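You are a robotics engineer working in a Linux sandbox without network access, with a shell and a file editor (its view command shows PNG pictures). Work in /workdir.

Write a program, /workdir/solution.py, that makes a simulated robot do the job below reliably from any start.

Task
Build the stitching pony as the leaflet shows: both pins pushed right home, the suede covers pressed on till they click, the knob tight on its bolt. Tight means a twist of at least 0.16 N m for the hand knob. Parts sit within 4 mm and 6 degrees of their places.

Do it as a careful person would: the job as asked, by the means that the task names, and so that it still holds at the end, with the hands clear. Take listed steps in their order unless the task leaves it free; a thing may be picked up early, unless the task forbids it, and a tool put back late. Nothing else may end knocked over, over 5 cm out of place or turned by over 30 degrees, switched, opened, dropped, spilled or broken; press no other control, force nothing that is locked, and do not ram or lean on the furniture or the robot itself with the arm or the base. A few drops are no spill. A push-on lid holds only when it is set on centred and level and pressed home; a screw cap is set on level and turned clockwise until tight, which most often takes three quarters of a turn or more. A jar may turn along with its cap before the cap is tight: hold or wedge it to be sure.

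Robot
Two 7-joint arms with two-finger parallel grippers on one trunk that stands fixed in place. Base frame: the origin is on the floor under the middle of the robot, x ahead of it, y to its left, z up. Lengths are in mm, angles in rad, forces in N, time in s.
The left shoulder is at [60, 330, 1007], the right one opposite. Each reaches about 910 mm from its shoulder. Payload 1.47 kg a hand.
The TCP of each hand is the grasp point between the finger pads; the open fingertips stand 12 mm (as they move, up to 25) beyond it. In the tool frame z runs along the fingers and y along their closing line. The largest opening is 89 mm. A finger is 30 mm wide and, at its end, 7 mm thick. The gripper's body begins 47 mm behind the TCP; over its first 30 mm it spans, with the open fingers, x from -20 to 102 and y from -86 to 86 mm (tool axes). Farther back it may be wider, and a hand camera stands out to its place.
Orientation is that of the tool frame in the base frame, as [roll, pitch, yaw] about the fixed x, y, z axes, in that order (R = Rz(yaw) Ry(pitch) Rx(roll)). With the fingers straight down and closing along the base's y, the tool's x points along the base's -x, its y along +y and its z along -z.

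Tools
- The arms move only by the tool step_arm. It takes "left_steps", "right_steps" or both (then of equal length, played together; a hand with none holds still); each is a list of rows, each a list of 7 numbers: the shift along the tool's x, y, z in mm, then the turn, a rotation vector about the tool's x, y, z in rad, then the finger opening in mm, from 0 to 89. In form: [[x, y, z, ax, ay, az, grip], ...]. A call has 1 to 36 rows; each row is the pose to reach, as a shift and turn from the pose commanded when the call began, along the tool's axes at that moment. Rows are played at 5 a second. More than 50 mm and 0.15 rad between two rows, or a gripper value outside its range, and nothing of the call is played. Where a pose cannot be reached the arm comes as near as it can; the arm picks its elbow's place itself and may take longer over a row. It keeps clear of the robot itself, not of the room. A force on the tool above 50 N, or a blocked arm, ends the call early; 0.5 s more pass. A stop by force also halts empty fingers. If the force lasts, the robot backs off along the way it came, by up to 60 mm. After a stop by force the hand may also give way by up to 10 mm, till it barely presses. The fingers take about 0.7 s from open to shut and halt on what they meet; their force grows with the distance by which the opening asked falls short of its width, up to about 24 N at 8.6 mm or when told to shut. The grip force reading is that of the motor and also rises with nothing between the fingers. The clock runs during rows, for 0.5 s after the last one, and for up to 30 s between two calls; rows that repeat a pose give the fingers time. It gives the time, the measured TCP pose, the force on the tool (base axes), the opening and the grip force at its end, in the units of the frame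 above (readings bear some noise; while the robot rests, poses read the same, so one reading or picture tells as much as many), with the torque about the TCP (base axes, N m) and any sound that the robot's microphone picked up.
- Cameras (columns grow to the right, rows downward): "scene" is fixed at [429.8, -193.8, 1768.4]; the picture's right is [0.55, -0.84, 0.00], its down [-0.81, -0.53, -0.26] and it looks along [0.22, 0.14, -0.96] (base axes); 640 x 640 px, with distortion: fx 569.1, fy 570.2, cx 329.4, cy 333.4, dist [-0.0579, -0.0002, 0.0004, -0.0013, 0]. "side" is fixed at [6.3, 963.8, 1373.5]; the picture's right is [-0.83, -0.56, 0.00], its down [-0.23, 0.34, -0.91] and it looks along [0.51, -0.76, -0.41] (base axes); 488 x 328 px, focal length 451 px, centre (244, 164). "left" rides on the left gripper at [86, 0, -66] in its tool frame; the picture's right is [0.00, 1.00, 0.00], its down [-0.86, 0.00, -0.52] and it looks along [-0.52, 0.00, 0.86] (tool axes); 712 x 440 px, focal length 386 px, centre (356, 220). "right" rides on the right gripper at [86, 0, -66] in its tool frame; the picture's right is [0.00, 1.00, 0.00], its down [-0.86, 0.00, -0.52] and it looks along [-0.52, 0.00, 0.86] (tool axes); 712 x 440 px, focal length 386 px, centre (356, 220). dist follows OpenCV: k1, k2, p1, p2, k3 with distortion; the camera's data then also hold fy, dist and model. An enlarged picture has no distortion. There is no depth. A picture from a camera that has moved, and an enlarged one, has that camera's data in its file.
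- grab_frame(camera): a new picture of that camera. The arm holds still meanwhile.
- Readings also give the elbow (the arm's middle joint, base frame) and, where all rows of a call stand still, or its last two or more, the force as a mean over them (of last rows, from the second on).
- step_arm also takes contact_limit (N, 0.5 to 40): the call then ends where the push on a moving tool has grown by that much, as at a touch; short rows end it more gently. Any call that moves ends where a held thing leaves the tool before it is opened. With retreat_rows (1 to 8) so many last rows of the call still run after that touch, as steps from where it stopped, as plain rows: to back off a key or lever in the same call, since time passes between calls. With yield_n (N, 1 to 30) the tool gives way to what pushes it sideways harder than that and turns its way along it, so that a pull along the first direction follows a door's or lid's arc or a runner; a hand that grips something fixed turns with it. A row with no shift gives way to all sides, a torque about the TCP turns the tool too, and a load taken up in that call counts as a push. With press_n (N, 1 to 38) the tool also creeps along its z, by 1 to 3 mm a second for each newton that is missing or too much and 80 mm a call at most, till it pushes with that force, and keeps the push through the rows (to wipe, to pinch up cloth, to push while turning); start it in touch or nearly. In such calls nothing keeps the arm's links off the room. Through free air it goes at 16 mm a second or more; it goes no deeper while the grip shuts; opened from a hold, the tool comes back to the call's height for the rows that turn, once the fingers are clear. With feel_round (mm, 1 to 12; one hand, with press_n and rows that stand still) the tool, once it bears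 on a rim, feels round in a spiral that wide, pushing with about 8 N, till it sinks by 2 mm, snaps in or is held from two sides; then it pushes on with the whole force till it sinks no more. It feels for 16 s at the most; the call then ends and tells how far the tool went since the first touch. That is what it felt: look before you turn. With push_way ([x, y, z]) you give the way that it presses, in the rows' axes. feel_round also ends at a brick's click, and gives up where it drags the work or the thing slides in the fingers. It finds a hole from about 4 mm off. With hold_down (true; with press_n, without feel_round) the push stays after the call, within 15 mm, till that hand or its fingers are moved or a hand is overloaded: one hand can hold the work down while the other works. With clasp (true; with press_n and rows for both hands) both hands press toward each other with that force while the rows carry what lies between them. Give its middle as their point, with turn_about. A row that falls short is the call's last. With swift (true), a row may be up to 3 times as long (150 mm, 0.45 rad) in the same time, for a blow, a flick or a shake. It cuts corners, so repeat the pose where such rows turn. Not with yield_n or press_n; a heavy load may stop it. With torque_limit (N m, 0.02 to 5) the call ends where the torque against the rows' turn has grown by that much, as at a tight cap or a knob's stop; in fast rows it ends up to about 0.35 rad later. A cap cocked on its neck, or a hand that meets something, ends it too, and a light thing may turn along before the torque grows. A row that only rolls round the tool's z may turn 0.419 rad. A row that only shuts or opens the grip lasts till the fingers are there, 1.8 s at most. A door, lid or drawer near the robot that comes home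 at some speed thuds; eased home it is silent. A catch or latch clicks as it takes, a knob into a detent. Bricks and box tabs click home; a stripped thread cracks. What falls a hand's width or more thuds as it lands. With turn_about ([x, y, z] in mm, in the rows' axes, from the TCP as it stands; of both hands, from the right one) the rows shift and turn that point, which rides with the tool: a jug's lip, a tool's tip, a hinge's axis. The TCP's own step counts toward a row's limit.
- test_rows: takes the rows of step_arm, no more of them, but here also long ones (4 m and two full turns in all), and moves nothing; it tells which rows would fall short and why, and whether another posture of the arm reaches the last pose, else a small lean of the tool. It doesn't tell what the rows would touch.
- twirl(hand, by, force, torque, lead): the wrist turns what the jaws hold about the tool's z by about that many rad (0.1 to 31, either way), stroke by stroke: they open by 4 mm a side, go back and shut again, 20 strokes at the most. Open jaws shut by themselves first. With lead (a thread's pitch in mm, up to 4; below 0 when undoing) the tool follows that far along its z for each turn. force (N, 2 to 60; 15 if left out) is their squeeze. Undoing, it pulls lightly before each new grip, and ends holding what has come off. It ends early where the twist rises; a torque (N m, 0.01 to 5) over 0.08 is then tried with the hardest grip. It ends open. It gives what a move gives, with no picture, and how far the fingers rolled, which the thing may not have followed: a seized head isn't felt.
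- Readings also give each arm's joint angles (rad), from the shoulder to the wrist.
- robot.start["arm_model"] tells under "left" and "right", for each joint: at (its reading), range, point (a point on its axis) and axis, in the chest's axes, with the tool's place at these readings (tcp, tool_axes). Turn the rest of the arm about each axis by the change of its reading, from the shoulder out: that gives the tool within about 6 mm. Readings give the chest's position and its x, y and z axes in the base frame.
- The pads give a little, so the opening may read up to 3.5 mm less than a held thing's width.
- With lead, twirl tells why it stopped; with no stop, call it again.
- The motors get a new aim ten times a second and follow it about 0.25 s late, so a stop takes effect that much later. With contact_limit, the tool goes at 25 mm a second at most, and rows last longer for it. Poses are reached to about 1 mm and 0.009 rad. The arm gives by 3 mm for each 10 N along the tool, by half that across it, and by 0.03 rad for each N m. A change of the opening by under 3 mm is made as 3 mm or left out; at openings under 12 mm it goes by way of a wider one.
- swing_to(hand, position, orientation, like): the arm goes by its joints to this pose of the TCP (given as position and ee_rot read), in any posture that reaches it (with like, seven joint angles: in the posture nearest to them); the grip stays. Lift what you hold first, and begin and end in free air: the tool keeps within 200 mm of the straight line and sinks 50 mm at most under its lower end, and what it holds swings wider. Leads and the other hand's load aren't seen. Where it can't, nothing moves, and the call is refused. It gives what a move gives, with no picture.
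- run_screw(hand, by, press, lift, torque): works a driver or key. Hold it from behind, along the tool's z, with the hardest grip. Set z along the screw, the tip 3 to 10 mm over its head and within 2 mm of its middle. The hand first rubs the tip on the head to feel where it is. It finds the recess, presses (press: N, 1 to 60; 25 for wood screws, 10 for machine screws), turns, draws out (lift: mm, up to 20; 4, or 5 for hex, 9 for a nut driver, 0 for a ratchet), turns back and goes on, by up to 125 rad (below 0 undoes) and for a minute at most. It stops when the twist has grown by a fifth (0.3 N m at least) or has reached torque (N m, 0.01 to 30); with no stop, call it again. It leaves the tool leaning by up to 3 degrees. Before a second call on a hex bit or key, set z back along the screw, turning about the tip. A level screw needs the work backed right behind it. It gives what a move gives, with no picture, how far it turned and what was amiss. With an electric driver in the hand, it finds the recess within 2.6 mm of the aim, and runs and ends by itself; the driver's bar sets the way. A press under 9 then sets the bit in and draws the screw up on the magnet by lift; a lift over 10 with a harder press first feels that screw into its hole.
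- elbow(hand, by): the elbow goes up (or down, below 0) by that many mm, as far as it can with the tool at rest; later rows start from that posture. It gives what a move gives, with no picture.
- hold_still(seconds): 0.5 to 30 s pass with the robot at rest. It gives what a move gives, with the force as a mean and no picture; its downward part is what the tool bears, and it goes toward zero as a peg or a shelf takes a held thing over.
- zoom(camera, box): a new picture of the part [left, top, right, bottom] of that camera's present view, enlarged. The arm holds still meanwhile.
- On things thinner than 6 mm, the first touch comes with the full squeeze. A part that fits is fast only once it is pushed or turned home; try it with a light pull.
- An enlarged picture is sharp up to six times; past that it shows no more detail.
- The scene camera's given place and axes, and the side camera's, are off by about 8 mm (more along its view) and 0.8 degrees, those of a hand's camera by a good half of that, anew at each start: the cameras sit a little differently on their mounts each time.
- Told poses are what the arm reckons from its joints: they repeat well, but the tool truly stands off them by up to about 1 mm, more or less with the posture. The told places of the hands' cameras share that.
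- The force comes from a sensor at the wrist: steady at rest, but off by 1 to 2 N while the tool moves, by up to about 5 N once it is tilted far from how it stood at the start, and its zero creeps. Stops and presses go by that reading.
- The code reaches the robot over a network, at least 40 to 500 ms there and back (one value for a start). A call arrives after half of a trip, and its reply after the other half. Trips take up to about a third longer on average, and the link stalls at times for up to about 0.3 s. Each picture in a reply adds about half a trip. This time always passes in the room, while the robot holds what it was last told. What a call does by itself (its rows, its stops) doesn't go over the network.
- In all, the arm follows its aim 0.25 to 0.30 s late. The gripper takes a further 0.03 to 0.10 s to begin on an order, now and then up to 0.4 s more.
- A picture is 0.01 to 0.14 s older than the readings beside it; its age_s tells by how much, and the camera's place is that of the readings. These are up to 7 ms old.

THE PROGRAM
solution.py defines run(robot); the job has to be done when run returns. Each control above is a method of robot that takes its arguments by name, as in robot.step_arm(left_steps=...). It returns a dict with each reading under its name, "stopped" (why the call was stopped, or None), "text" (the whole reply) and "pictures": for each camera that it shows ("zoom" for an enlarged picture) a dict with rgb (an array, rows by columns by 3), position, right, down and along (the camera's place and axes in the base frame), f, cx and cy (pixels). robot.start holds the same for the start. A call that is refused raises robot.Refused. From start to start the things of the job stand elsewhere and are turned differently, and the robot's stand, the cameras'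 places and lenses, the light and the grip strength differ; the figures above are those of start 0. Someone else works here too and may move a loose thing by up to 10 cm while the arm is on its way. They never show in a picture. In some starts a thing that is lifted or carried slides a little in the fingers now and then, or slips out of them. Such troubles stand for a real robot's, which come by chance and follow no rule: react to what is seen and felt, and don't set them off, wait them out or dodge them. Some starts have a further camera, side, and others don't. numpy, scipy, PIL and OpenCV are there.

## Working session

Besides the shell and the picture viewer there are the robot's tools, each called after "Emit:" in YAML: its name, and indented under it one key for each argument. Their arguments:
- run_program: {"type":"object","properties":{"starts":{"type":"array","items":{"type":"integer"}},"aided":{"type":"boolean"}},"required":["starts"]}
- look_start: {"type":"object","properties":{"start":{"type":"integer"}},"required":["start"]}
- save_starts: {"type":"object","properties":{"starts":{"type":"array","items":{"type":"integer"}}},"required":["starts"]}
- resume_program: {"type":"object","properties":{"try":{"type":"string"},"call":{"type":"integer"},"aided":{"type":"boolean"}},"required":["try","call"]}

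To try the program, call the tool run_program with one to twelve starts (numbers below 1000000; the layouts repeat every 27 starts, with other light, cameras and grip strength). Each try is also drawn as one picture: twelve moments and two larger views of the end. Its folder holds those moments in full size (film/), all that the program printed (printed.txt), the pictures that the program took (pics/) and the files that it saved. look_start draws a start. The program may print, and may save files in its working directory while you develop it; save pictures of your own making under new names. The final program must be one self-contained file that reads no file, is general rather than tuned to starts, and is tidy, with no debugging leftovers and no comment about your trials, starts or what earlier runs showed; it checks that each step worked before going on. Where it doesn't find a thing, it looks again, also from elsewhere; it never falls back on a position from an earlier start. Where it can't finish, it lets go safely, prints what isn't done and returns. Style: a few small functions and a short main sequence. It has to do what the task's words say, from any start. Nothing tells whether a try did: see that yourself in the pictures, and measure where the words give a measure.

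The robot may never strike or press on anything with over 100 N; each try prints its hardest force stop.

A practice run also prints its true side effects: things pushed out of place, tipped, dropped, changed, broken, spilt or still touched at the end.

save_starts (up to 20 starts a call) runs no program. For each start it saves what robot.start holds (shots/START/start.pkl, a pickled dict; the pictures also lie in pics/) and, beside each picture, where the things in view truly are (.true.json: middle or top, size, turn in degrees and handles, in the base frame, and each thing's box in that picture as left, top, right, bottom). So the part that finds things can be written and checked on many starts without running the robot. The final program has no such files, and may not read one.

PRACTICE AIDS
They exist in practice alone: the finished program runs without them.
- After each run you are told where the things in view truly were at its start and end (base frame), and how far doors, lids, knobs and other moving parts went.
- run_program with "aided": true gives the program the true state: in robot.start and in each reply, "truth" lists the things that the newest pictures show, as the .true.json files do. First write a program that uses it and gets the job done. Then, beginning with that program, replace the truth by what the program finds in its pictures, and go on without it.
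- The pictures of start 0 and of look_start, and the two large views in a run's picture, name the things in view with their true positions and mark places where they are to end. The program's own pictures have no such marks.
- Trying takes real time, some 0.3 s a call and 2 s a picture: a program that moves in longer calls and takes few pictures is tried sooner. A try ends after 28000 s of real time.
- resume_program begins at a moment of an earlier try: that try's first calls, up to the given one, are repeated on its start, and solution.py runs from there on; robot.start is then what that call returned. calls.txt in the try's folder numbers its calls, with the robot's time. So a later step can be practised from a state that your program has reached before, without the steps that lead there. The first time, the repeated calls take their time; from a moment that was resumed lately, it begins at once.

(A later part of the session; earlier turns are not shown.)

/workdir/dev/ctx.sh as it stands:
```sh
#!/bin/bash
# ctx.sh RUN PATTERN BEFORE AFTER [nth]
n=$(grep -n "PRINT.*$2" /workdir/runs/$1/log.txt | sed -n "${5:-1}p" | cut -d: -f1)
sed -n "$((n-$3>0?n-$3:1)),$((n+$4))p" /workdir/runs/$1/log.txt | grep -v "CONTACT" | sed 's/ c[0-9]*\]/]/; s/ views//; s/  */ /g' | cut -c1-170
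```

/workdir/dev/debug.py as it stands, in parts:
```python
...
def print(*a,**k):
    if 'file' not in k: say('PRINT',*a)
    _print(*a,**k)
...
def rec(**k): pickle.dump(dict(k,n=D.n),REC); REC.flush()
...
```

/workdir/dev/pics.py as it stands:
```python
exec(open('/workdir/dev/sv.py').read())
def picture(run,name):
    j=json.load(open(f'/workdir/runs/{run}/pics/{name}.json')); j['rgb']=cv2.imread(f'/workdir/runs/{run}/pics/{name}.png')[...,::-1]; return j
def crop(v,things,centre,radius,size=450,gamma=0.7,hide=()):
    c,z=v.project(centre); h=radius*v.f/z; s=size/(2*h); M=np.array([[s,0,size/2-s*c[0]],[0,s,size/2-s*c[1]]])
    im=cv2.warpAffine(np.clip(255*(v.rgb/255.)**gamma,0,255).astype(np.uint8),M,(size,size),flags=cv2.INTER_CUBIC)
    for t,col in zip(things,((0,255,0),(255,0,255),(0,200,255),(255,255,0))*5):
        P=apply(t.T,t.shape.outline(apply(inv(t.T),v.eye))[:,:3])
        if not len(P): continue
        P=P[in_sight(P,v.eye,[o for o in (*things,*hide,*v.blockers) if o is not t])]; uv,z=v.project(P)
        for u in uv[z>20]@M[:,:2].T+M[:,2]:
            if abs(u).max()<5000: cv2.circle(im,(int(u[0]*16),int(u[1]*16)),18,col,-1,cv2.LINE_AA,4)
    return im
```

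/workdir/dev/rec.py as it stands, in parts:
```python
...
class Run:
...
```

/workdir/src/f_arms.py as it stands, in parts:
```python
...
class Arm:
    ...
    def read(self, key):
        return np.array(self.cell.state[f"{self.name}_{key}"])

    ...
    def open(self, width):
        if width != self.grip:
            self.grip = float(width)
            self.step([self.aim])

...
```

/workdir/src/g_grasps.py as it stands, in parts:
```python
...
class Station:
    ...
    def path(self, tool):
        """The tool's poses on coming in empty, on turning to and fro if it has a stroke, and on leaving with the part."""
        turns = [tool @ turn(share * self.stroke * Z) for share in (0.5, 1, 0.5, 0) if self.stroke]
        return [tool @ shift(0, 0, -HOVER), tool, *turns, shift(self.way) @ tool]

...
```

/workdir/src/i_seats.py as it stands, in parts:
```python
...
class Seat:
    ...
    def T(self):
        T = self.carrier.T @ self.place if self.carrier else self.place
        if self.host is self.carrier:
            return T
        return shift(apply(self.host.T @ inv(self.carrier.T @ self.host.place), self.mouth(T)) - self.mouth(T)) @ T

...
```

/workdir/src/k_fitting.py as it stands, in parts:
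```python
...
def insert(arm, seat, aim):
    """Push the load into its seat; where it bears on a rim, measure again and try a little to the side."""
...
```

```bash
cd /workdir; sed -n 225,310p runs/037_start13/log.txt | cut -c1-200; ls runs/037_start13 | tail -50 | tr '\n' ' '
```

```text
[427 654s c115]   recheck base d[-0.7  0.7  0.2] r[ 0.  -0.1  0.2] share 0.86/1278 3 views true[ 0.2 -0.8  1.5]
[427 654s c115]   recheck jaw d[ 0.1 -0.1 -0. ] r[ 0.1  0.1 -0.4] share 0.92/85 3 views true[ 0.1 -0.5  1.5]
[427 654s c116]   load bolt tool d [ 0.6 -0.1 -0.3] r [-0.1  0.2 -0.3] share 0.83/276 3 views true[-0.1 -0.9  0.6]
[430 671s c116]   push 6 short -3.3 side [ 0.9  0.  -0.2] F [0.  4.8 0.3] w 21.8
[433 671s c117]   recheck base d[ 0.6 -2.5 -0.7] r[ 0.2  0.1 -0.2] share 0.75/1263 3 views true[-0.2 -1.3  0.8]
[433 671s c117]   recheck jaw d[ 0.1 -1.  -0.1] r[ 0.6  0.1 -0.1] share 0.80/109 3 views true[-1.2  0.8  0.8]
[433 671s c117]   load bolt tool d [-0.1 -0.  -0.1] r [ 0. -0.  0.] share 0.68/58 3 views true[-0.1 -1.2  1.7]
[440 679s c118]   recheck base d[-0.9  2.4 -0.3] r[-0.2 -0.1  0.1] share 0.84/1764 3 views true[-1.2 -0.9  0.5]
[440 679s c118]   recheck jaw d[ 0.2 -0.4  0. ] r[ 0.2  0.1 -0.1] share 0.87/154 3 views true[-1.1 -0.9  0.5]
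[440 679s c119]   recheck bolt d[-1.7  5.  -0.7] r[-0.2 -0.  -0.2] share 0.77/129 3 views true[-0.8 -1.2  2. ]
[440 679s c119]   rest bolt short 1.0 fast False
[440 679s c119] checkpoint 440
[440 679s c119] INSTALL washer
[440 679s c119]  LOCATE washer
[447 692s c120]   find washer [ 555.6 -218.9  768.1] up [1.0, 0.01, -0.01] 0.74 2 views true[ 0.6 -1.9  5.1]
[447 692s c123]  grip washer right price 6.3 w 27.4 z [0.01, -0.27, -0.96] -> [0.48, 0.26, -0.84] local [17. -0. 17.]
[451 700s c123]  recheck washer d[-0.4 -0.1  0. ] r[-0. -0.  0.] share 0.49/93 1 views true[ 0.2 -1.9  5.1]
[454 705s c123]   width 27.3 F [-0.1  0.3 -0.1]
[455 707s c123]  PUT washer
[456 707s c123]   REFUSED swing_to was refused: it found no way there; nothing moved
[463 719s c125]   recheck base d[ 2.5 -0.8  0.6] r[-0.1 -0.  -0.3] share 0.84/1503 2 views true[ 1.3 -1.7  1.1]
[463 719s c125]   recheck bolt d[-0.   0.7  0.1] r[-0.  -0.  -0.1] share 0.75/101 2 views true[ 1.3 -1.9  2.3]
[463 719s c125]   load washer tool d [ 3.8 -0.4  1.5] r [0.2 0.6 0.7] share 0.88/127 2 views true[ 1.3 -2.9  4.3]
[463 719s c125]   STEADY bolt
[463 719s c126]    grip bolt left price 5.3 w 22 z [0.0, -0.5, -0.86] -> [0.0, -0.5, -0.86] local [ -0.   12.2 -26.4]
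[465 726s c126]      > stopped (right hand): the held thing left the tool
[465 726s c126]     width 34.7 F [ 0.4 -0.4  0.6]
[465 726s c126] PRINT Starting this step afresh: the left arm was stopped: stopped (right hand): the held thing left the tool; the commanded pose is now the measured one
[465 726s c126] CLEAR_HANDS
[466 727s c126]    > stopped in row 1 (right hand): the held thing left the tool
[468 733s c126] PRINT Starting this step afresh: the washer slipped out of the right hand
[468 733s c126] CLEAR_HANDS
[471 740s c126] LOCATE base
[476 748s c127]  find base [516.7  -1.  852. ] up [0.0, 0.0, 1.0] 0.83 2 views true[-0.3 -1.  83. ]
[476 748s c127] INSTALL washer
[476 748s c127]  LOCATE washer
[485 760s c129]   find washer [468.5 -16.  751.6] up [0.87, 0.49, 0.08] 0.67 4 views true[-469.5  302.    -2.4]
[492 770s c131]   find washer [478.7  -9.  753.6] up [0.83, 0.17, 0.53] 0.63 2 views true[-459.3  309.    -0.4]
[492 770s c137] PRINT Starting this step afresh: no hand can get at the washer
[492 770s c137] CLEAR_HANDS
[494 781s c137] LOCATE base
[502 791s c138]  find base [516.7   0.1 851.6] up [0.0, -0.0, 1.0] 0.81 2 views true[-0.3  0.1 82.6]
[502 791s c138] INSTALL washer
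[502 791s c138]  LOCATE washer
[511 803s c139]   find washer [478.6 -18.9 752. ] up [0.78, 0.18, 0.6] 0.64 2 views true[-459.4  299.1   -2. ]
[511 803s c145] PRINT Starting this step afresh: no hand can get at the washer
[511 803s c145] CLEAR_HANDS
[514 815s c145] LOCATE base
[522 825s c147]  find base [516.2  -1.  850.6] up [0.0, -0.0, 1.0] 0.83 2 views true[-0.8 -1.  81.6]
[522 825s c147] INSTALL washer
[522 825s c147]  LOCATE washer
[535 846s c148]   find washer [477.7 -23.5 752.8] up [0.76, 0.18, 0.63] 0.65 2 views true[-460.3  294.5   -1.2]
[535 846s c155] PRINT Starting this step afresh: no hand can get at the washer
[535 846s c155] CLEAR_HANDS
[538 859s c155] LOCATE base
[543 867s c156]  find base [516.6  -1.4 852.1] up [0.0, -0.0, 1.0] 0.79 2 views true[-0.4 -1.4 83.1]
[543 867s c156] INSTALL washer
[543 867s c156]  LOCATE washer
[550 877s c158]   find washer [477.7 -27.2 754.5] up [0.7, 0.15, 0.69] 0.54 2 views true[-460.3  290.8    0.5]
[562 894s c159]   find washer [476.5 -21.  752.5] up [0.76, 0.18, 0.63] 0.66 4 views true[-461.5  297.    -1.5]
[571 908s c161]   find washer [477.8 -18.6 753.3] up [0.69, 0.13, 0.71] 0.60 2 views true[-460.2  299.4   -0.7]
[571 908s c167] PRINT Starting this step afresh: no hand can get at the washer
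[571 908s c167] CLEAR_HANDS
[574 921s c167] LOCATE base
[580 929s c169]  find base [517.   -1.1 852.1] up [0.0, 0.0, 1.0] 0.83 2 views true[ 0.  -1.1 83.1]
[580 929s c169] INSTALL washer
[580 929s c169]  LOCATE washer
[587 941s c170]   find washer [476.4 -12.3 750.9] up [0.71, 0.14, 0.69] 0.59 2 views true[-461.6  305.7   -3.1]
[598 957s c172]   find washer [478.8 -17.1 760.7] up [0.71, -0.14, 0.69] 0.64 4 views true[-459.2  300.9    6.7]
[607 970s c174]   find washer [480.8 -16.9 761.7] up [0.18, -0.05, 0.98] 0.58 2 views true[-457.2  301.1    7.7]
[645 1021s c180]   find washer [479.1 -15.2 756.6] up [0.72, -0.12, 0.68] 0.65 15 views true[-458.9  302.8    2.6]
[652 1032s c182]   find washer [477.6 -15.2 756.3] up [0.64, -0.11, 0.76] 0.52 2 views true[-460.4  302.8    2.3]
[691 1085s c189]   find washer [479.4 -16.  756.3] up [0.72, -0.11, 0.68] 0.66 15 views true[-458.6  302.     2.3]
[700 1099s c190]   find washer [479.5 -14.1 753.5] up [0.71, -0.04, 0.7] 0.64 2 views true[-458.5  303.9   -0.5]
[700 1099s c196] PRINT Starting this step afresh: no hand can get at the washer
d0277_load_pin.jpg d0287_load_pin.jpg d0294_load_pin.jpg d0301_load_pin.jpg d0308_load_pin.jpg d0315_load_pin.jpg d0322_re_pin.jpg d0330_find_cover.jpg d0336_re_cover.jpg d0347_load_cover.jpg d0352_load_cover.jpg d0358_re_cover.jpg d0365_find_cover.jpg d0368_re_cover.jpg d0381_load_cover.jpg d0386_load_cover.jpg d0393_re_cover.jpg d0402_find_bolt.jpg d0405_re_bolt.jpg d0416_load_bolt.jpg d0427_load_bolt.jpg d0433_load_bolt.jpg d0440_re_bolt.jpg d0447_find_washer.jpg d0451_re_washer.jpg d0463_load_washer.jpg d0476_find_base.jpg d0485_find_washer.jpg d0492_find_washer.jpg d0502_find_base.jpg d0511_find_washer.jpg d0522_find_base.jpg d0535_find_washer.jpg d0543_find_base.jpg d0550_find_washer.jpg d0562_find_washer.jpg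 d0571_find_washer.jpg d0580_find_base.jpg d0587_find_washer.jpg d0598_find_washer.jpg d0607_find_washer.jpg d0652_find_washer.jpg d0700_find_washer.jpg film film.png log.txt pics printed.txt rec.pkl solution.py 
```

View /workdir/runs/037_start13/d0485_find_washer.jpg

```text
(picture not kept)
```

View /workdir/runs/037_start13/film.png

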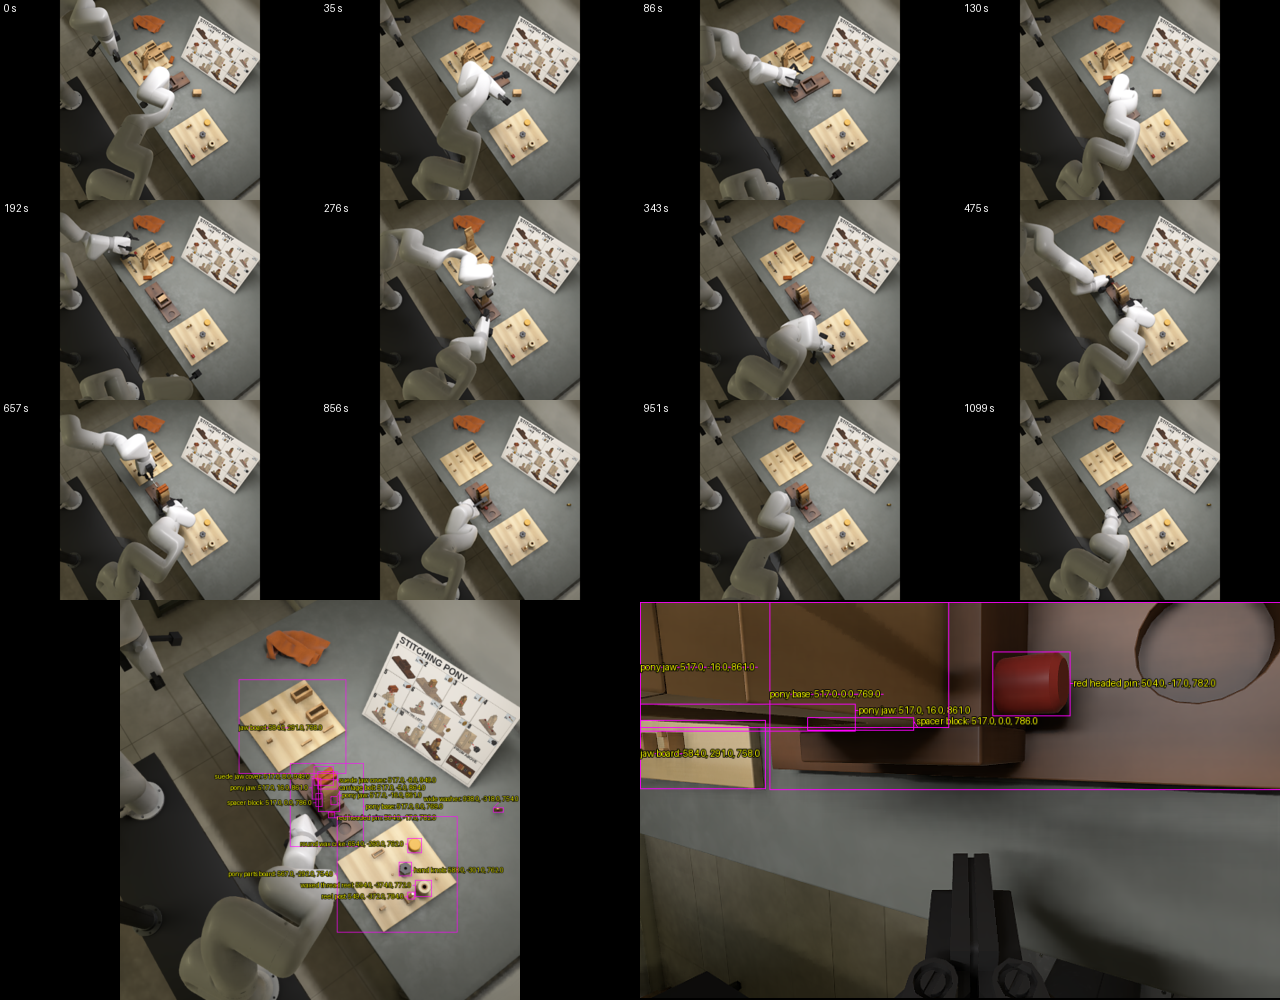

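```bash
cd /workdir; for s in 2 8 10 11; do echo == $s; grep -n "PRINT" runs/037_start$s/log.txt | cut -c1-160; done; bash dev/ctx.sh 037_start2 "bolt doesn't go in" 75 3 1
```

```text
== 2
280:[481 761s c129] PRINT Starting this step afresh: the bolt doesn't go in
398:[660 1010s c175] PRINT Starting this step afresh: the bolt doesn't go in
606:[1033 1605s c251] PRINT Starting this step afresh: the left arm was stopped: a pose was out of reach
630:[1069 1678s c260] PRINT The pony is built.
== 8
62:[124 218s c45] PRINT Starting this step afresh: the jaw slipped out of the left hand
345:[517 836s c134] PRINT Starting this step afresh: the washer isn't home
392:[579 931s c149] PRINT Starting this step afresh: the washer isn't home
704:[887 1422s c211] PRINT The pony is built.
== 10
297:[543 774s c130] PRINT Starting this step afresh: the bolt doesn't go in
503:[926 1342s c208] PRINT The pony is built.
== 11
230:[447 682s c111] PRINT Starting this step afresh: the washer isn't home
314:[609 927s c134] PRINT Starting this step afresh: the knob isn't home
394:[748 1148s c169] PRINT The pony is built.
[384 646s] recheck jaw d[ 0. -1.2 -0.1] r[ 0.7 -0. 0.1] share 0.85/43 3 true[-0.2 1. 0.1]
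[384 646s] load bolt tool d [ 0.3 0. -0.5] r [-0. -0.4 -0. ] share 0.71/137 3 true[-0.6 0.2 1.3]
[388 650s] recheck base d[-0. 0.5 0.1] r[-0.2 0. 0.1] share 0.82/1047 3 true[-0.3 0.1 0.1]
[388 650s] recheck jaw d[-0.3 0. -0. ] r[-0. -0.2 0. ] share 0.86/47 3 true[-0.6 -0. 0.3]
[388 650s] load bolt tool d [-0.2 0. 0.1] r [-0. 0.1 -0. ] share 0.76/135 3 true[-0.6 0.5 1.9]
[391 656s] push 6 short 8.0 side [ 1. -0. 0.] F [-0.4 2.3 -0.1] w 22.0
[394 656s] recheck base d[ 0.2 -1.7 -0.2] r[ 0.3 -0. -0.2] share 0.80/1055 3 true[-0.1 0.5 -0. ]
[394 656s] recheck jaw d[-0.2 -1.3 -0.1] r[ 0.7 -0.2 -0.1] share 0.85/46 3 true[-0.2 1.6 0. ]
[394 656s] load bolt tool d [ 0.3 0.3 -3.2] r [-0.1 -3.4 -0.2] share 0.80/140 3 true[0.1 1.2 4. ]
[398 660s] recheck base d[-0.2 1.8 0. ] r[-0.3 -0. 0.2] share 0.82/1059 3 true[ 0.7 0.3 -0. ]
[398 660s] recheck jaw d[-0.3 -1.3 -0.1] r[ 0.7 -0.2 0. ] share 0.87/45 3 true[-0.5 -0.2 -0. ]
[398 660s] load bolt tool d [-0.2 0. 0.7] r [-0. 0.7 -0. ] share 0.73/140 3 true[0. 0.5 3.3]
[401 666s] push 6 short 11.2 side [ 1.2 -0. 1.1] F [0.5 0.8 1.2] w 22.0
[405 667s] recheck base d[ 0.6 -1.1 -0.2] r[-0.1 -0. 0.1] share 0.80/1038 3 true[ 0.2 0.2 -0.2]
[405 667s] recheck jaw d[-0.5 0.2 -0.1] r[-0.1 -0.3 0.1] share 0.85/51 3 true[-0.2 0.3 -0.2]
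[405 667s] load bolt tool d [-0. -0. -0.] r [0. 0. 0.] share 0.77/121 3 true[0.1 0.9 0.4]
[408 674s] push 6 short 8.8 side [ 1.1 -0. 0.2] F [-0.4 1.3 0.1] w 22.0
[411 674s] recheck base d[ 0. -1.3 0.2] r[ 0.2 -0. -0.2] share 0.79/1068 3 true[ 0.2 -0.1 -0.1]
[411 674s] recheck jaw d[-0.2 -1.1 -0.1] r[ 0.6 -0.2 -0. ] share 0.85/47 3 true[ 0.1 1.3 -0. ]
[411 674s] load bolt tool d [ 0.1 0.3 -2.9] r [-0. -3.3 -0.2] share 0.79/139 3 true[0.2 1.1 3.9]
[415 677s] recheck base d[-0.9 1.8 0.2] r[-0.1 0. 0.1] share 0.80/1069 3 true[0.4 0.7 0.1]
[415 677s] recheck jaw d[-0.1 -1.5 -0.2] r[ 0.8 -0.1 -0. ] share 0.85/47 3 true[-0.7 0. 0. ]
[415 677s] load bolt tool d [-1.4 -0.4 3.8] r [0.1 3.1 0.5] share 0.78/152 3 true[ 0.2 -0.3 0.4]
[418 684s] push 6 short 8.3 side [ 1.5 -0. -0.1] F [ 0.6 1.5 -0.4] w 22.0
[421 684s] recheck base d[ 1. -2.1 -0.2] r[ 0.1 -0.1 -0.3] share 0.81/1039 3 true[ 0.4 0.5 -0. ]
[421 684s] recheck jaw d[-0.2 -1. -0.1] r[ 0.5 -0.2 0. ] share 0.85/48 3 true[0.1 1.2 0. ]
[421 684s] load bolt tool d [ 1.6 -0.9 -4.1] r [ 0.1 -3.4 0.8] share 0.80/127 3 true[-0.2 2.1 4. ]
[425 687s] recheck base d[-0.6 1.4 0.1] r[-0.3 0. -0. ] share 0.82/1024 3 true[-0.2 1. 0.1]
[425 687s] recheck jaw d[-0.3 -1.3 -0.1] r[ 0.7 -0.2 0.1] share 0.84/46 3 true[-0.5 -0.3 0. ]
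[425 687s] load bolt tool d [-0. 0.1 0. ] r [-0. 0.1 -0.1] share 0.78/130 3 true[-0.8 1.4 3.7]
[428 694s] push 6 short 10.1 side [ 0.6 -0. 0.2] F [-0.5 1. 0. ] w 22.0
[432 696s] recheck base d[ 0.2 -0.6 0.2] r[-0. 0.1 0.2] share 0.83/1190 3 true[-0. 0.4 0.3]
[432 696s] recheck jaw d[-0.4 -0.8 -0.1] r[ 0.4 -0.2 -0. ] share 0.83/38 3 true[-0.3 -0.3 0.3]
[432 696s] load bolt tool d [-1.6 0.4 0.5] r [ 0. -1. -0.3] share 0.78/159 3 true[ 0.1 -0.6 0.9]
[435 704s] push 6 short 9.2 side [ 0.7 -0. -0.8] F [ 0. 1.3 -0.2] w 22.0
[439 705s] recheck base d[ 0.4 0.1 -0.2] r[-0.1 -0.1 -0.1] share 0.83/1119 3 true[0.3 0.5 0.1]
[439 705s] recheck jaw d[-0.3 -0.3 -0. ] r[ 0.2 -0.2 0. ] share 0.85/39 3 true[0. 0.4 0.2]
[439 705s] load bolt tool d [ 0.2 0. -0.1] r [-0. -0.1 -0. ] share 0.78/142 3 true[-0.1 0.1 0.4]
[442 712s] push 6 short 8.0 side [ 0.8 -0. 0.2] F [-0.8 1.5 2. ] w 22.0
[445 712s] recheck base d[ 0.3 -1.7 -0.2] r[0.4 0. 0. ] share 0.82/1150 3 true[ 0.6 -0.2 -0.1]
[445 712s] recheck jaw d[-0.2 -1.3 -0.1] r[ 0.8 -0.1 -0. ] share 0.79/46 3 true[-0.5 0.9 -0. ]
[445 712s] load bolt tool d [ 1. 0.9 -2.3] r [-0.2 -1.9 -0.8] share 0.77/158 3 true[0.3 0.9 2.9]
[449 715s] recheck base d[-0.7 1.4 -0.1] r[-0.4 0.1 -0.1] share 0.84/1184 3 true[-0.1 0.2 -0.2]
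[449 715s] recheck jaw d[-0.4 -0.2 -0. ] r[ 0.1 -0.2 0.1] share 0.84/46 3 true[-0.2 0.2 -0.2]
[449 715s] load bolt tool d [-1.3 -0.2 0.9] r [ 0. -0. 0.2] share 0.79/156 3 true[-0.1 -0.2 1.4]
[452 724s] push 6 short 7.0 side [ 0.8 -0. 0.5] F [-0.3 1.7 0.2] w 22.0
[455 724s] recheck base d[ 0.8 -1.7 0.2] r[ 0.3 -0.1 0.1] share 0.83/1158 3 true[ 0.7 0.5 -0. ]
[455 724s] recheck jaw d[-0.1 -0.9 -0.1] r[ 0.5 -0.1 0.1] share 0.80/36 3 true[-0.3 2.3 0.1]
[455 724s] load bolt tool d [ 1.7 -0.6 -0.1] r [-0. 1.3 0.5] share 0.72/145 3 true[0.7 1.6 0.9]
[459 727s] recheck base d[-0.3 1.5 0.1] r[-0.2 -0. 0. ] share 0.84/1178 3 true[0.4 0. 0.1]
[459 727s] recheck jaw d[-0.1 -1.4 -0.1] r[ 0.8 -0. 0.1] share 0.83/38 3 true[ 0.3 -0.3 0.1]
[459 727s] load bolt tool d [-1.5 0.4 0.7] r [-0. -0.6 -0.4] share 0.77/149 3 true[ 0.1 -0.5 0.3]
[462 735s] push 6 short 9.5 side [ 1.2 -0. 1.1] F [ 0.3 1. -0.2] w 22.0
[466 736s] recheck base d[ 0.3 -1. -0.1] r[-0.1 0.1 -0. ] share 0.85/1192 3 true[-0.3 0.1 -0. ]
[466 736s] recheck jaw d[-0.2 -0.1 0. ] r[ 0.1 -0.1 0. ] share 0.88/58 3 true[-0.4 0.1 0.1]
[466 736s] load bolt tool d [ 0.2 -0.1 -0.4] r [ 0. -0.5 0.1] share 0.73/154 3 true[-0.2 0. 0.5]
[469 744s] push 6 short 7.3 side [ 0.8 -0. 0.5] F [-1. 2.2 -0.2] w 22.0
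[472 744s] recheck base d[ 0.5 -1.3 -0. ] r[ 0. -0.1 -0.1] share 0.81/1169 3 true[ 0.2 0.8 -0.1]
[472 744s] recheck jaw d[ 0.5 -0.8 -0.1] r[0.4 0.2 0.1] share 0.76/47 3 true[ 0.6 2.1 -0.1]
[472 744s] load bolt tool d [ 2.2 -1.1 -2.6] r [ 0.1 -1.1 1.2] share 0.71/147 3 true[-0.2 2.8 2.5]
[476 748s] recheck base d[-0.6 1.8 0.3] r[-0. -0.1 0. ] share 0.84/1167 3 true[-0.4 0.5 0.2]
[476 748s] recheck jaw d[-0.1 -1.3 -0.1] r[ 0.7 -0.1 0. ] share 0.84/43 3 true[-0.7 0.4 0.2]
[476 748s] load bolt tool d [-0.2 0. 0.4] r [-0. 0.3 -0. ] share 0.74/150 3 true[-0.6 1.8 3.4]
[479 756s] push 6 short 13.2 side [ 0.9 -0. 1. ] F [-0.2 0.4 0.6] w 22.0
[481 761s] PRINT Starting this step afresh: the bolt doesn't go in
[481 761s] CLEAR_HANDS
[485 769s] SET_DOWN
[485 769s] PUT bolt STAGE [464.8 244.4 765.1] up[ 1. -0. 0.]
```

```bash
cd /workdir; grep -n "INSTALL bolt" runs/037_start2/log.txt; awk 'NR>=178 && NR<=204' runs/037_start2/log.txt | grep -v CONTACT | sed 's/ c[0-9]*\]/]/; s/ views//; s/  */ /g' | cut -c1-170; echo; grep "push\|grip bolt\|PRINT\|rest \|PUT\|PRESS" runs/037_start2/log.txt | sed -n '/grip bolt/,$p' | sed 's/ c[0-9]*\]/]/; s/ views//; s/  */ /g' | cut -c1-150 | head -60
```

```text
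177:[334 562s c86] INSTALL bolt
295:[513 810s c134] INSTALL bolt
413:[691 1056s c181] INSTALL bolt
[334 562s] LOCATE bolt
[341 575s] find bolt [459.7 207.2 765.3] up [1.0, -0.0, 0.0] 0.81 2 true[-0.3 0.2 0.3]
[341 575s] grip bolt left price 7.1 w 22 z [-0.04, -0.26, -0.97] -> [-0.0, -0.26, -0.97] local [ 17.1 0. -22.5]
[344 586s] recheck bolt d[ 0.1 0.1 -0.1] r[ 0.4 -0.1 0.1] share 0.78/146 1 true[-0.2 0.2 0.2]
[347 591s] width 22.0 F [-0.5 -0.2 -0.1]
[348 593s] PUT bolt
[356 602s] recheck base d[0.2 0.7 0.8] r[ 0. -0.2 0.3] share 0.87/1970 3 true[-0.2 0.4 0.1]
[356 602s] recheck jaw d[-0.1 0.2 0.1] r[-0.1 -0.1 -0.1] share 0.91/149 3 true[-0.7 0.1 0.2]
[356 602s] load bolt tool d [-0.8 0.4 -1.5] r [-0.1 -0.5 -0.5] share 0.79/507 3 true[-0.3 1. 1.1]
[356 602s] STEADY base
[356 602s] grip base right price 4.9 w 75.5 z [0.01, 0.71, -0.71] -> [0.01, 0.71, -0.71] local [35.4 0. 51.4]
[361 613s] recheck base d[-0.7 -0.7 -0.3] r[0.3 0.3 0. ] share 0.88/394 1 true[-0.9 -0.3 -0.1]
[364 618s] width 75.9 F [0.2 0.2 0.9]
[367 618s] recheck base d[0.3 0.6 0.1] r[-0.4 -0.1 -0.2] share 0.86/1091 3 true[ 0.4 0.2 -0. ]
[367 618s] recheck jaw d[-0.1 0. -0. ] r[-0. -0.1 0.1] share 0.84/37 3 true[-0.6 -0.2 -0. ]
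[367 618s] load bolt tool d [-0.3 -0. 0.6] r [0. 0.4 0. ] share 0.83/328 3 true[-0.2 0.6 0.6]
[371 635s] push 6 short 8.0 side [ 0.9 -0. 0.2] F [-1. 2. -0.4] w 22.0
[374 635s] recheck base d[ 0.3 -1.3 -0.1] r[0.4 0.1 0.1] share 0.81/1048 3 true[-0.3 -0.1 -0.1]
[374 635s] recheck jaw d[-0.3 -1. -0.1] r[ 0.5 -0.1 -0. ] share 0.86/44 3 true[-0.4 1.8 -0.1]
[374 635s] load bolt tool d [ 0.3 0.1 -1.1] r [-0. -0.8 -0.1] share 0.59/136 3 true[-1. 0.7 1.7]
[378 639s] recheck base d[-0.2 2.2 0.2] r[-0.1 0. 0.1] share 0.85/1043 3 true[0.5 0.1 0.1]
[378 639s] recheck jaw d[-0.2 0.2 0. ] r[-0.1 -0.1 0.1] share 0.88/47 3 true[-0.6 0.4 0.2]
[378 639s] load bolt tool d [-0.5 0.1 0.7] r [-0. 0.6 -0.1] share 0.77/128 3 true[-0.1 0.1 1.1]
[381 646s] push 6 short 7.5 side [ 0.9 -0. 0.8] F [ 0.3 1.1 -0.2] w 22.0
[384 646s] recheck base d[ 0.2 -1.5 -0. ] r[ 0.4 -0. -0. ] share 0.81/1041 3 true[-0.3 0.7 0. ]

[341 575s] grip bolt left price 7.1 w 22 z [-0.04, -0.26, -0.97] -> [-0.0, -0.26, -0.97] local [ 17.1 0. -22.5]
[348 593s] PUT bolt
[371 635s] push 6 short 8.0 side [ 0.9 -0. 0.2] F [-1. 2. -0.4] w 22.0
[381 646s] push 6 short 7.5 side [ 0.9 -0. 0.8] F [ 0.3 1.1 -0.2] w 22.0
[391 656s] push 6 short 8.0 side [ 1. -0. 0.] F [-0.4 2.3 -0.1] w 22.0
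[401 666s] push 6 short 11.2 side [ 1.2 -0. 1.1] F [0.5 0.8 1.2] w 22.0
[408 674s] push 6 short 8.8 side [ 1.1 -0. 0.2] F [-0.4 1.3 0.1] w 22.0
[418 684s] push 6 short 8.3 side [ 1.5 -0. -0.1] F [ 0.6 1.5 -0.4] w 22.0
[428 694s] push 6 short 10.1 side [ 0.6 -0. 0.2] F [-0.5 1. 0. ] w 22.0
[435 704s] push 6 short 9.2 side [ 0.7 -0. -0.8] F [ 0. 1.3 -0.2] w 22.0
[442 712s] push 6 short 8.0 side [ 0.8 -0. 0.2] F [-0.8 1.5 2. ] w 22.0
[452 724s] push 6 short 7.0 side [ 0.8 -0. 0.5] F [-0.3 1.7 0.2] w 22.0
[462 735s] push 6 short 9.5 side [ 1.2 -0. 1.1] F [ 0.3 1. -0.2] w 22.0
[469 744s] push 6 short 7.3 side [ 0.8 -0. 0.5] F [-1. 2.2 -0.2] w 22.0
[479 756s] push 6 short 13.2 side [ 0.9 -0. 1. ] F [-0.2 0.4 0.6] w 22.0
[481 761s] PRINT Starting this step afresh: the bolt doesn't go in
[485 769s] PUT bolt STAGE [464.8 244.4 765.1] up[ 1. -0. 0.]
[496 785s] push 6 short 0.7 side [ 0.6 -0.1 0. ] F [-0.6 0.3 0.9] w 22.0
[503 790s] rest bolt short 0.7 fast False
[521 825s] grip bolt left price 7.0 w 22 z [-0.04, -0.25, -0.97] -> [0.0, -0.26, -0.97] local [ 17.1 0. -22.5]
[527 839s] PUT bolt
[550 882s] push 6 short 6.9 side [ 1.1 -0. 0.8] F [-0.4 1.4 1.1] w 22.0
[560 892s] push 6 short 7.6 side [ 0.6 -0. 0.7] F [-0.2 1.9 0.2] w 22.0
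[570 902s] push 6 short 8.4 side [ 0.9 -0. -0.1] F [-0.3 1.8 0.6] w 22.0
[580 913s] push 6 short 11.3 side [ 0.3 -0. -0. ] F [-0.4 0.6 2.1] w 22.0
[587 922s] push 6 short 7.9 side [ 1. -0. 0.2] F [-0.5 1.8 0.1] w 22.0
[597 932s] push 6 short 10.8 side [ 1. -0. 0.1] F [ 0.4 0.5 -0.4] w 22.0
[604 940s] push 6 short 8.4 side [ 0.8 -0. -0.5] F [0. 1.4 0.3] w 22.0
[614 951s] push 6 short 12.1 side [ 1.1 -0. -0.6] F [-0.8 0.1 -0.1] w 22.0
[621 960s] push 6 short 8.2 side [ 1.1 -0. 0.7] F [-0.4 0.8 1.8] w 22.0
[631 972s] push 6 short 7.9 side [ 1. -0. -0.7] F [-1. 1.8 -1. ] w 22.0
[641 983s] push 6 short 9.8 side [ 0.7 -0. 1. ] F [0.8 1.7 3.8] w 22.0
[648 993s] push 6 short 8.5 side [ 0.9 -0. -0.8] F [-1.3 2.2 -1.4] w 22.0
[658 1005s] push 6 short 10.6 side [ 0.8 -0. 1.1] F [0.5 1.2 2.7] w 22.0
[660 1010s] PRINT Starting this step afresh: the bolt doesn't go in
[664 1018s] PUT bolt STAGE [464.7 243.9 764.9] up[ 1. -0. -0.]
[674 1032s] push 6 short 1.0 side [ 0.4 -0.4 0. ] F [-0.7 0.1 -0.3] w 22.0
[682 1037s] rest bolt short 0.6 fast False
[698 1069s] grip bolt left price 6.7 w 22 z [-0.03, -0.26, -0.96] -> [-0.0, -0.26, -0.97] local [ 17.1 0. -22.5]
[705 1085s] PUT bolt
[727 1127s] push 6 short -3.1 side [ 0.9 -0. 1. ] F [-0.7 4.2 2.1] w 22.0
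[736 1136s] rest bolt short 1.5 fast False
[736 1136s] PRESS bolt bolt
[751 1164s] push 10 short -4.2 side [ 1.6 -0. 0.1] F [-0.5 5.3 1.1] w 0.0
[758 1170s] rest bolt short 1.3 fast False
[773 1198s] PUT washer
[781 1208s] grip bolt left price 5.9 w 22 z [-0.01, -0.71, -0.71] -> [-0.01, -0.71, -0.71] local [ -0. 6.3 -28.8]
[794 1231s] push 6 short -0.7 side [ 0.3 -0. 0.1] F [ 0.9 -2.1 0. ] w 26.9
[803 1239s] rest washer short 1.1 fast False
[817 1270s] PUT knob
[829 1285s] grip bolt left price 5.6 w 22 z [-0.01, -0.69, -0.72] -> [-0.01, -0.69, -0.72] local [ -0. 6.3 -28.8]
[843 1310s] push 6 short -2.6 side [ 1.1 -0. -0.3] F [-0.2 -5.2 1.2] w 36.0
[856 1326s] rest knob short -0.1 fast True
[856 1326s] grip bolt left price 6.7 w 22 z [-0.01, -0.87, -0.5] -> [-0.01, -0.87, -0.5] local [ -0. 0.1 -29.7]
[943 1465s] rest knob short -9.2 fast True
[959 1496s] PUT wax
[970 1516s] push 6 short 0.6 side [ 0.4 -0. 0. ] F [-0.6 -0.3 1.6] w 34.6
[977 1520s] rest wax short 0.1 fast False
[997 1557s] PUT post
[1008 1575s] push 6 short 12.2 side [-0.1 -0.4 -0. ] F [ 1.1 -1.2 1. ] w 10.1
```

```bash
cd /workdir; for s in 3 5 8 10 11 12 13; do echo == $s; grep "push\|grip bolt\|PRINT\|rest \|INSTALL\|PRESS" runs/037_start$s/log.txt | sed -n '/INSTALL bolt/,/INSTALL washer/p' | sed 's/ c[0-9]*\]/]/; s/ views//; s/  */ /g' | cut -c1-130 | grep -v INSTALL; done
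```

```text
== 3
[421 826s] grip bolt left price 7.4 w 22 z [-0.01, -0.0, -1.0] -> [1.0, -0.01, 0.0] local [ 15.8 0. -17.5]
[450 898s] push 6 short -4.1 side [ 0.4 -0. 0. ] F [ 1.3 3.3 -0.1] w 21.6
[460 908s] rest bolt short 4.7 fast False
[460 908s] PRESS bolt bolt
[479 956s] push 10 short -3.8 side [ 1.1 -0. 0.2] F [-3.4 6.4 3.5] w 0.0
[486 963s] rest bolt short 1.2 fast False
== 5
[389 684s] grip bolt left price 6.5 w 22 z [0.09, -0.49, -0.87] -> [-0.0, -0.5, -0.86] local [ 12.2 0. -26.4]
[420 754s] push 6 short -3.7 side [0.6 0. 0.9] F [-0.1 5.5 -0.3] w 22.1
[430 763s] rest bolt short 1.6 fast False
[430 763s] PRESS bolt bolt
[445 794s] push 10 short -4.4 side [ 0.9 -0. 0.4] F [-0.2 4.9 -0.2] w 0.0
[452 801s] rest bolt short 1.6 fast False
== 8
[381 635s] grip bolt left price 5.3 w 22 z [-0.01, -0.27, -0.96] -> [0.0, -0.5, -0.86] local [ 12.2 0. -26.4]
[409 683s] push 6 short 80.8 side [ 0.3 0. -0.6] F [-0.9 2.5 -0.6] w 21.6
[416 690s] push 6 short 80.1 side [ 0.8 0. -0.3] F [-1.2 3.5 -0.4] w 21.6
[423 696s] push 6 short 80.7 side [ 0.2 -0. 0.4] F [ 0. 1.4 -0.8] w 21.6
[431 713s] push 6 short 8.4 side [ 0.3 -0. 0.4] F [-0.6 1.8 -0.4] w 21.6
[441 724s] push 6 short 0.4 side [-0.3 -0. 0.8] F [0.3 0.1 0.4] w 21.6
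[451 732s] rest bolt short 4.1 fast False
[451 732s] PRESS bolt bolt
[466 761s] push 10 short -4.5 side [ 0.8 -0. -0.2] F [-0.7 4.7 0.4] w 0.0
[473 768s] rest bolt short 1.3 fast False
== 10
[419 623s] grip bolt left price 6.6 w 22 z [-0.04, -0.5, -0.87] -> [-0.07, -0.5, -0.86] local [ 12.2 0. -26.4]
[450 672s] push 6 short 78.7 side [ 0.5 -0.1 0.2] F [-0.7 1.7 -0.5] w 22.1
[457 680s] push 6 short 80.2 side [ 0.3 -0. -0. ] F [ 0. 2.7 -0.6] w 22.1
[464 686s] push 6 short 80.6 side [ 0.4 -0.1 0.2] F [-0.6 1.8 -1.3] w 22.1
[471 693s] push 6 short 80.2 side [ 1. -0.2 0.5] F [-1.1 2.5 -1.1] w 22.1
[478 700s] push 6 short 79.4 side [ 0.1 -0. 1. ] F [-0.1 2. -0.3] w 22.1
[485 707s] push 6 short 79.6 side [ 0.4 -0.1 0.1] F [-1.2 2.5 -0.6] w 22.1
[492 714s] push 6 short 79.7 side [ 0.3 -0. 0.9] F [-0.5 2.5 -0.6] w 22.1
[499 720s] push 6 short 80.6 side [ 0.1 -0. 0.6] F [-0.5 2. -1. ] w 22.1
[506 727s] push 6 short 80.5 side [ 0.5 -0.1 0.2] F [-0.2 2.2 -0.8] w 22.1
[513 734s] push 6 short 80.4 side [ 0.9 -0.1 0.5] F [-0.9 1.7 -0.9] w 22.1
[520 741s] push 6 short 80.0 side [ 0.8 -0.1 0.4] F [-1. 2.4 -0.8] w 22.1
[528 757s] push 6 short 8.3 side [ 0.6 -0.1 -0.3] F [-0.1 2.1 -2.5] w 22.1
[538 767s] push 6 short 8.9 side [ 0. -0. -0.3] F [-0.2 1.3 -0.5] w 22.1
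[543 774s] PRINT Starting this step afresh: the bolt doesn't go in
[559 796s] push 6 short 9.5 side [ 0.6 -0.2 0. ] F [-0.5 0.5 0.2] w 22.1
[565 801s] push 6 short 5.3 side [ 0.5 -0. 0. ] F [-0.6 0.8 0.3] w 22.1
[573 805s] rest bolt short 1.2 fast False
[592 835s] grip bolt left price 6.0 w 22 z [-0.05, -0.47, -0.88] -> [0.52, -0.59, -0.61] local [ 8.6 -8.6 -26.4]
[620 886s] push 6 short -3.8 side [ 0.4 -0.1 0.1] F [-0.1 2.7 -0.3] w 21.6
[630 893s] rest bolt short -0.3 fast False
== 11
[356 540s] grip bolt left price 6.5 w 22 z [-0.03, -0.5, -0.87] -> [-0.0, -0.51, -0.86] local [ 12.2 0. -26.4]
[387 600s] push 6 short -4.5 side [ 0.6 -0. 0.1] F [-0.6 2.4 -2.2] w 21.9
[397 608s] rest bolt short 0.1 fast False
== 12
[390 640s] grip bolt left price 7.0 w 22 z [-0.03, -0.0, -1.0] -> [1.0, -0.01, -0.0] local [ 15.8 0. -17.5]
[420 704s] push 6 short -4.1 side [ 0.5 -0. -0.4] F [-0.9 4.3 -0.2] w 21.6
[430 712s] rest bolt short 0.6 fast False
== 13
[402 616s] grip bolt left price 7.0 w 22 z [-0.01, -0.25, -0.97] -> [-0.0, -0.26, -0.97] local [ 17.1 0. -22.5]
[430 671s] push 6 short -3.3 side [ 0.9 0. -0.2] F [0. 4.8 0.3] w 21.8
[440 679s] rest bolt short 1.0 fast False
```

```bash
cd /workdir; cat dev/zoomev.py; export OMP_NUM_THREADS=1 OPENBLAS_NUM_THREADS=1; grep "find base\|recheck base" runs/037_start2/log.txt | tail -1; python3 - <<'E'
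import sys; sys.path.insert(0,'dev')
exec(open('dev/rec.py').read())
R=Run('037_start2')
for r in R.recs:
    if r['what']=='load' and r['n'] in (356,367,374,378,384,394,536,546,553,713,724):
        print(r['n'],[ (k,T[:3,3].round(1)) for k,T,*_ in r['things'] if k in('base','bolt')], [t for t in r['truth'] if 'bolt' in t['name']])
E
```

```text
exec(open('/workdir/dev/rec.py').read())
import sys
# zoomev.py RUN radius x,y,z(local point) n1 n2 ... : crops of 'load'/'recheck' events (after refit)
R=Run(sys.argv[1]); rad_=float(sys.argv[2]); pt=np.array(eval(sys.argv[3]),float); rows=[]
for n in map(int,sys.argv[4:]):
    r=[r for r in R.recs if r['what'] in ('load','recheck','find') and r['n']==n][-1]
    cell,views,t=R.event(r)
    if r['what']=='load': arm=getattr(cell,r['arm']); see_load(arm,views,types.SimpleNamespace(short=lambda t:0))
    if r['what']=='recheck':
        try: recheck(cell,t,views,r['weight'],*r['poses'])
        except Trouble as e: print(e)
    c=apply(t.T,pt); near=[t]+[x for x in cell.known(t) if x.kind not in ('wall','leaflet') and gap(c,[x],60,False)<40]
    ims=[]
    for v in views: ims+=[crop(v,[],c,rad_,330),crop(v,near,c,rad_,330)]
    rows.append(np.pad(np.hstack(ims),((0,0),(0,1980-330*len(ims)),(0,0))))
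cv2.imwrite('/tmp/m.jpg',np.vstack(rows)[...,::-1])
[1069 1678s c260]   recheck base d[ 0.   0.2 -0.5] r[ 0.  -0.1 -0. ] share 0.88/407 1 views true[-0.5 -0.6 -0.4]
356 [('base', array([ 509.9, -104.7,  740.2])), ('bolt', array([509.6,  25.8, 863.5]))] [{'name': 'carriage bolt', 'centre': [510.0, -13.0, 864.0], 'size': [22.0, 22.0, 96.0], 'yaw': 37.0, 'tilt': 90, 'foot_top_z': [853.0, 876.0]}]
367 [('base', array([ 509.5, -104.9,  740. ])), ('bolt', array([509.8,  25.4, 864.9]))] [{'name': 'carriage bolt', 'centre': [510.0, -13.0, 864.0], 'size': [22.0, 22.0, 96.0], 'yaw': 13.0, 'tilt': 90, 'foot_top_z': [853.0, 875.0]}]
374 [('base', array([ 509.7, -105.9,  740. ])), ('bolt', array([509. , -64.5, 864.6]))] [{'name': 'carriage bolt', 'centre': [510.0, -102.0, 864.0], 'size': [22.0, 22.0, 96.0], 'yaw': 47.0, 'tilt': 90, 'foot_top_z': [853.0, 876.0]}]
378 [('base', array([ 509.5, -103.8,  740.1])), ('bolt', array([509. , -61. , 865.9]))] [{'name': 'carriage bolt', 'centre': [509.0, -99.0, 865.0], 'size': [22.0, 22.0, 96.0], 'yaw': 50.0, 'tilt': 90, 'foot_top_z': [853.0, 876.0]}]
384 [('base', array([ 509.7, -105.1,  740.1])), ('bolt', array([509.4, -64.8, 866. ]))] [{'name': 'carriage bolt', 'centre': [510.0, -102.0, 865.0], 'size': [22.0, 22.0, 96.0], 'yaw': -28.0, 'tilt': 90, 'foot_top_z': [854.0, 876.0]}]
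394 [('base', array([ 509.9, -106.3,  740. ])), ('bolt', array([509.1, -65.5, 865.2]))] [{'name': 'carriage bolt', 'centre': [509.0, -103.0, 864.0], 'size': [22.0, 22.0, 96.0], 'yaw': -175.0, 'tilt': 90, 'foot_top_z': [852.0, 876.0]}]
546 [('base', array([ 510.9, -108.7,  739.9])), ('bolt', array([510.1,  19.1, 865.9]))] [{'name': 'carriage bolt', 'centre': [511.0, -18.0, 865.0], 'size': [22.0, 22.0, 96.0], 'yaw': -91.0, 'tilt': 90, 'foot_top_z': [854.0, 876.0]}]
553 [('base', array([ 510.9, -109.9,  739.9])), ('bolt', array([510.7, -70. , 865. ]))] [{'name': 'carriage bolt', 'centre': [511.0, -107.0, 865.0], 'size': [22.0, 22.0, 96.0], 'yaw': 92.0, 'tilt': 90, 'foot_top_z': [854.0, 876.0]}]
713 [('base', array([ 511.5, -112.1,  740.5])), ('bolt', array([511.7,  18.3, 865.3]))] [{'name': 'carriage bolt', 'centre': [512.0, -20.0, 865.0], 'size': [22.0, 22.0, 96.0], 'yaw': 29.0, 'tilt': 90, 'foot_top_z': [853.0, 876.0]}]
724 [('base', array([ 510.6, -112.6,  740.1])), ('bolt', array([511.7,  18.1, 865.5]))] [{'name': 'carriage bolt', 'centre': [512.0, -20.0, 865.0], 'size': [22.0, 22.0, 96.0], 'yaw': 3.0, 'tilt': 90, 'foot_top_z': [854.0, 876.0]}]
```

```bash
cd /workdir; export OMP_NUM_THREADS=1 OPENBLAS_NUM_THREADS=1; python3 dev/zoomev.py 037_start2 22 0,0,3 356 374 378 553 713
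```

```text
(no output)
```

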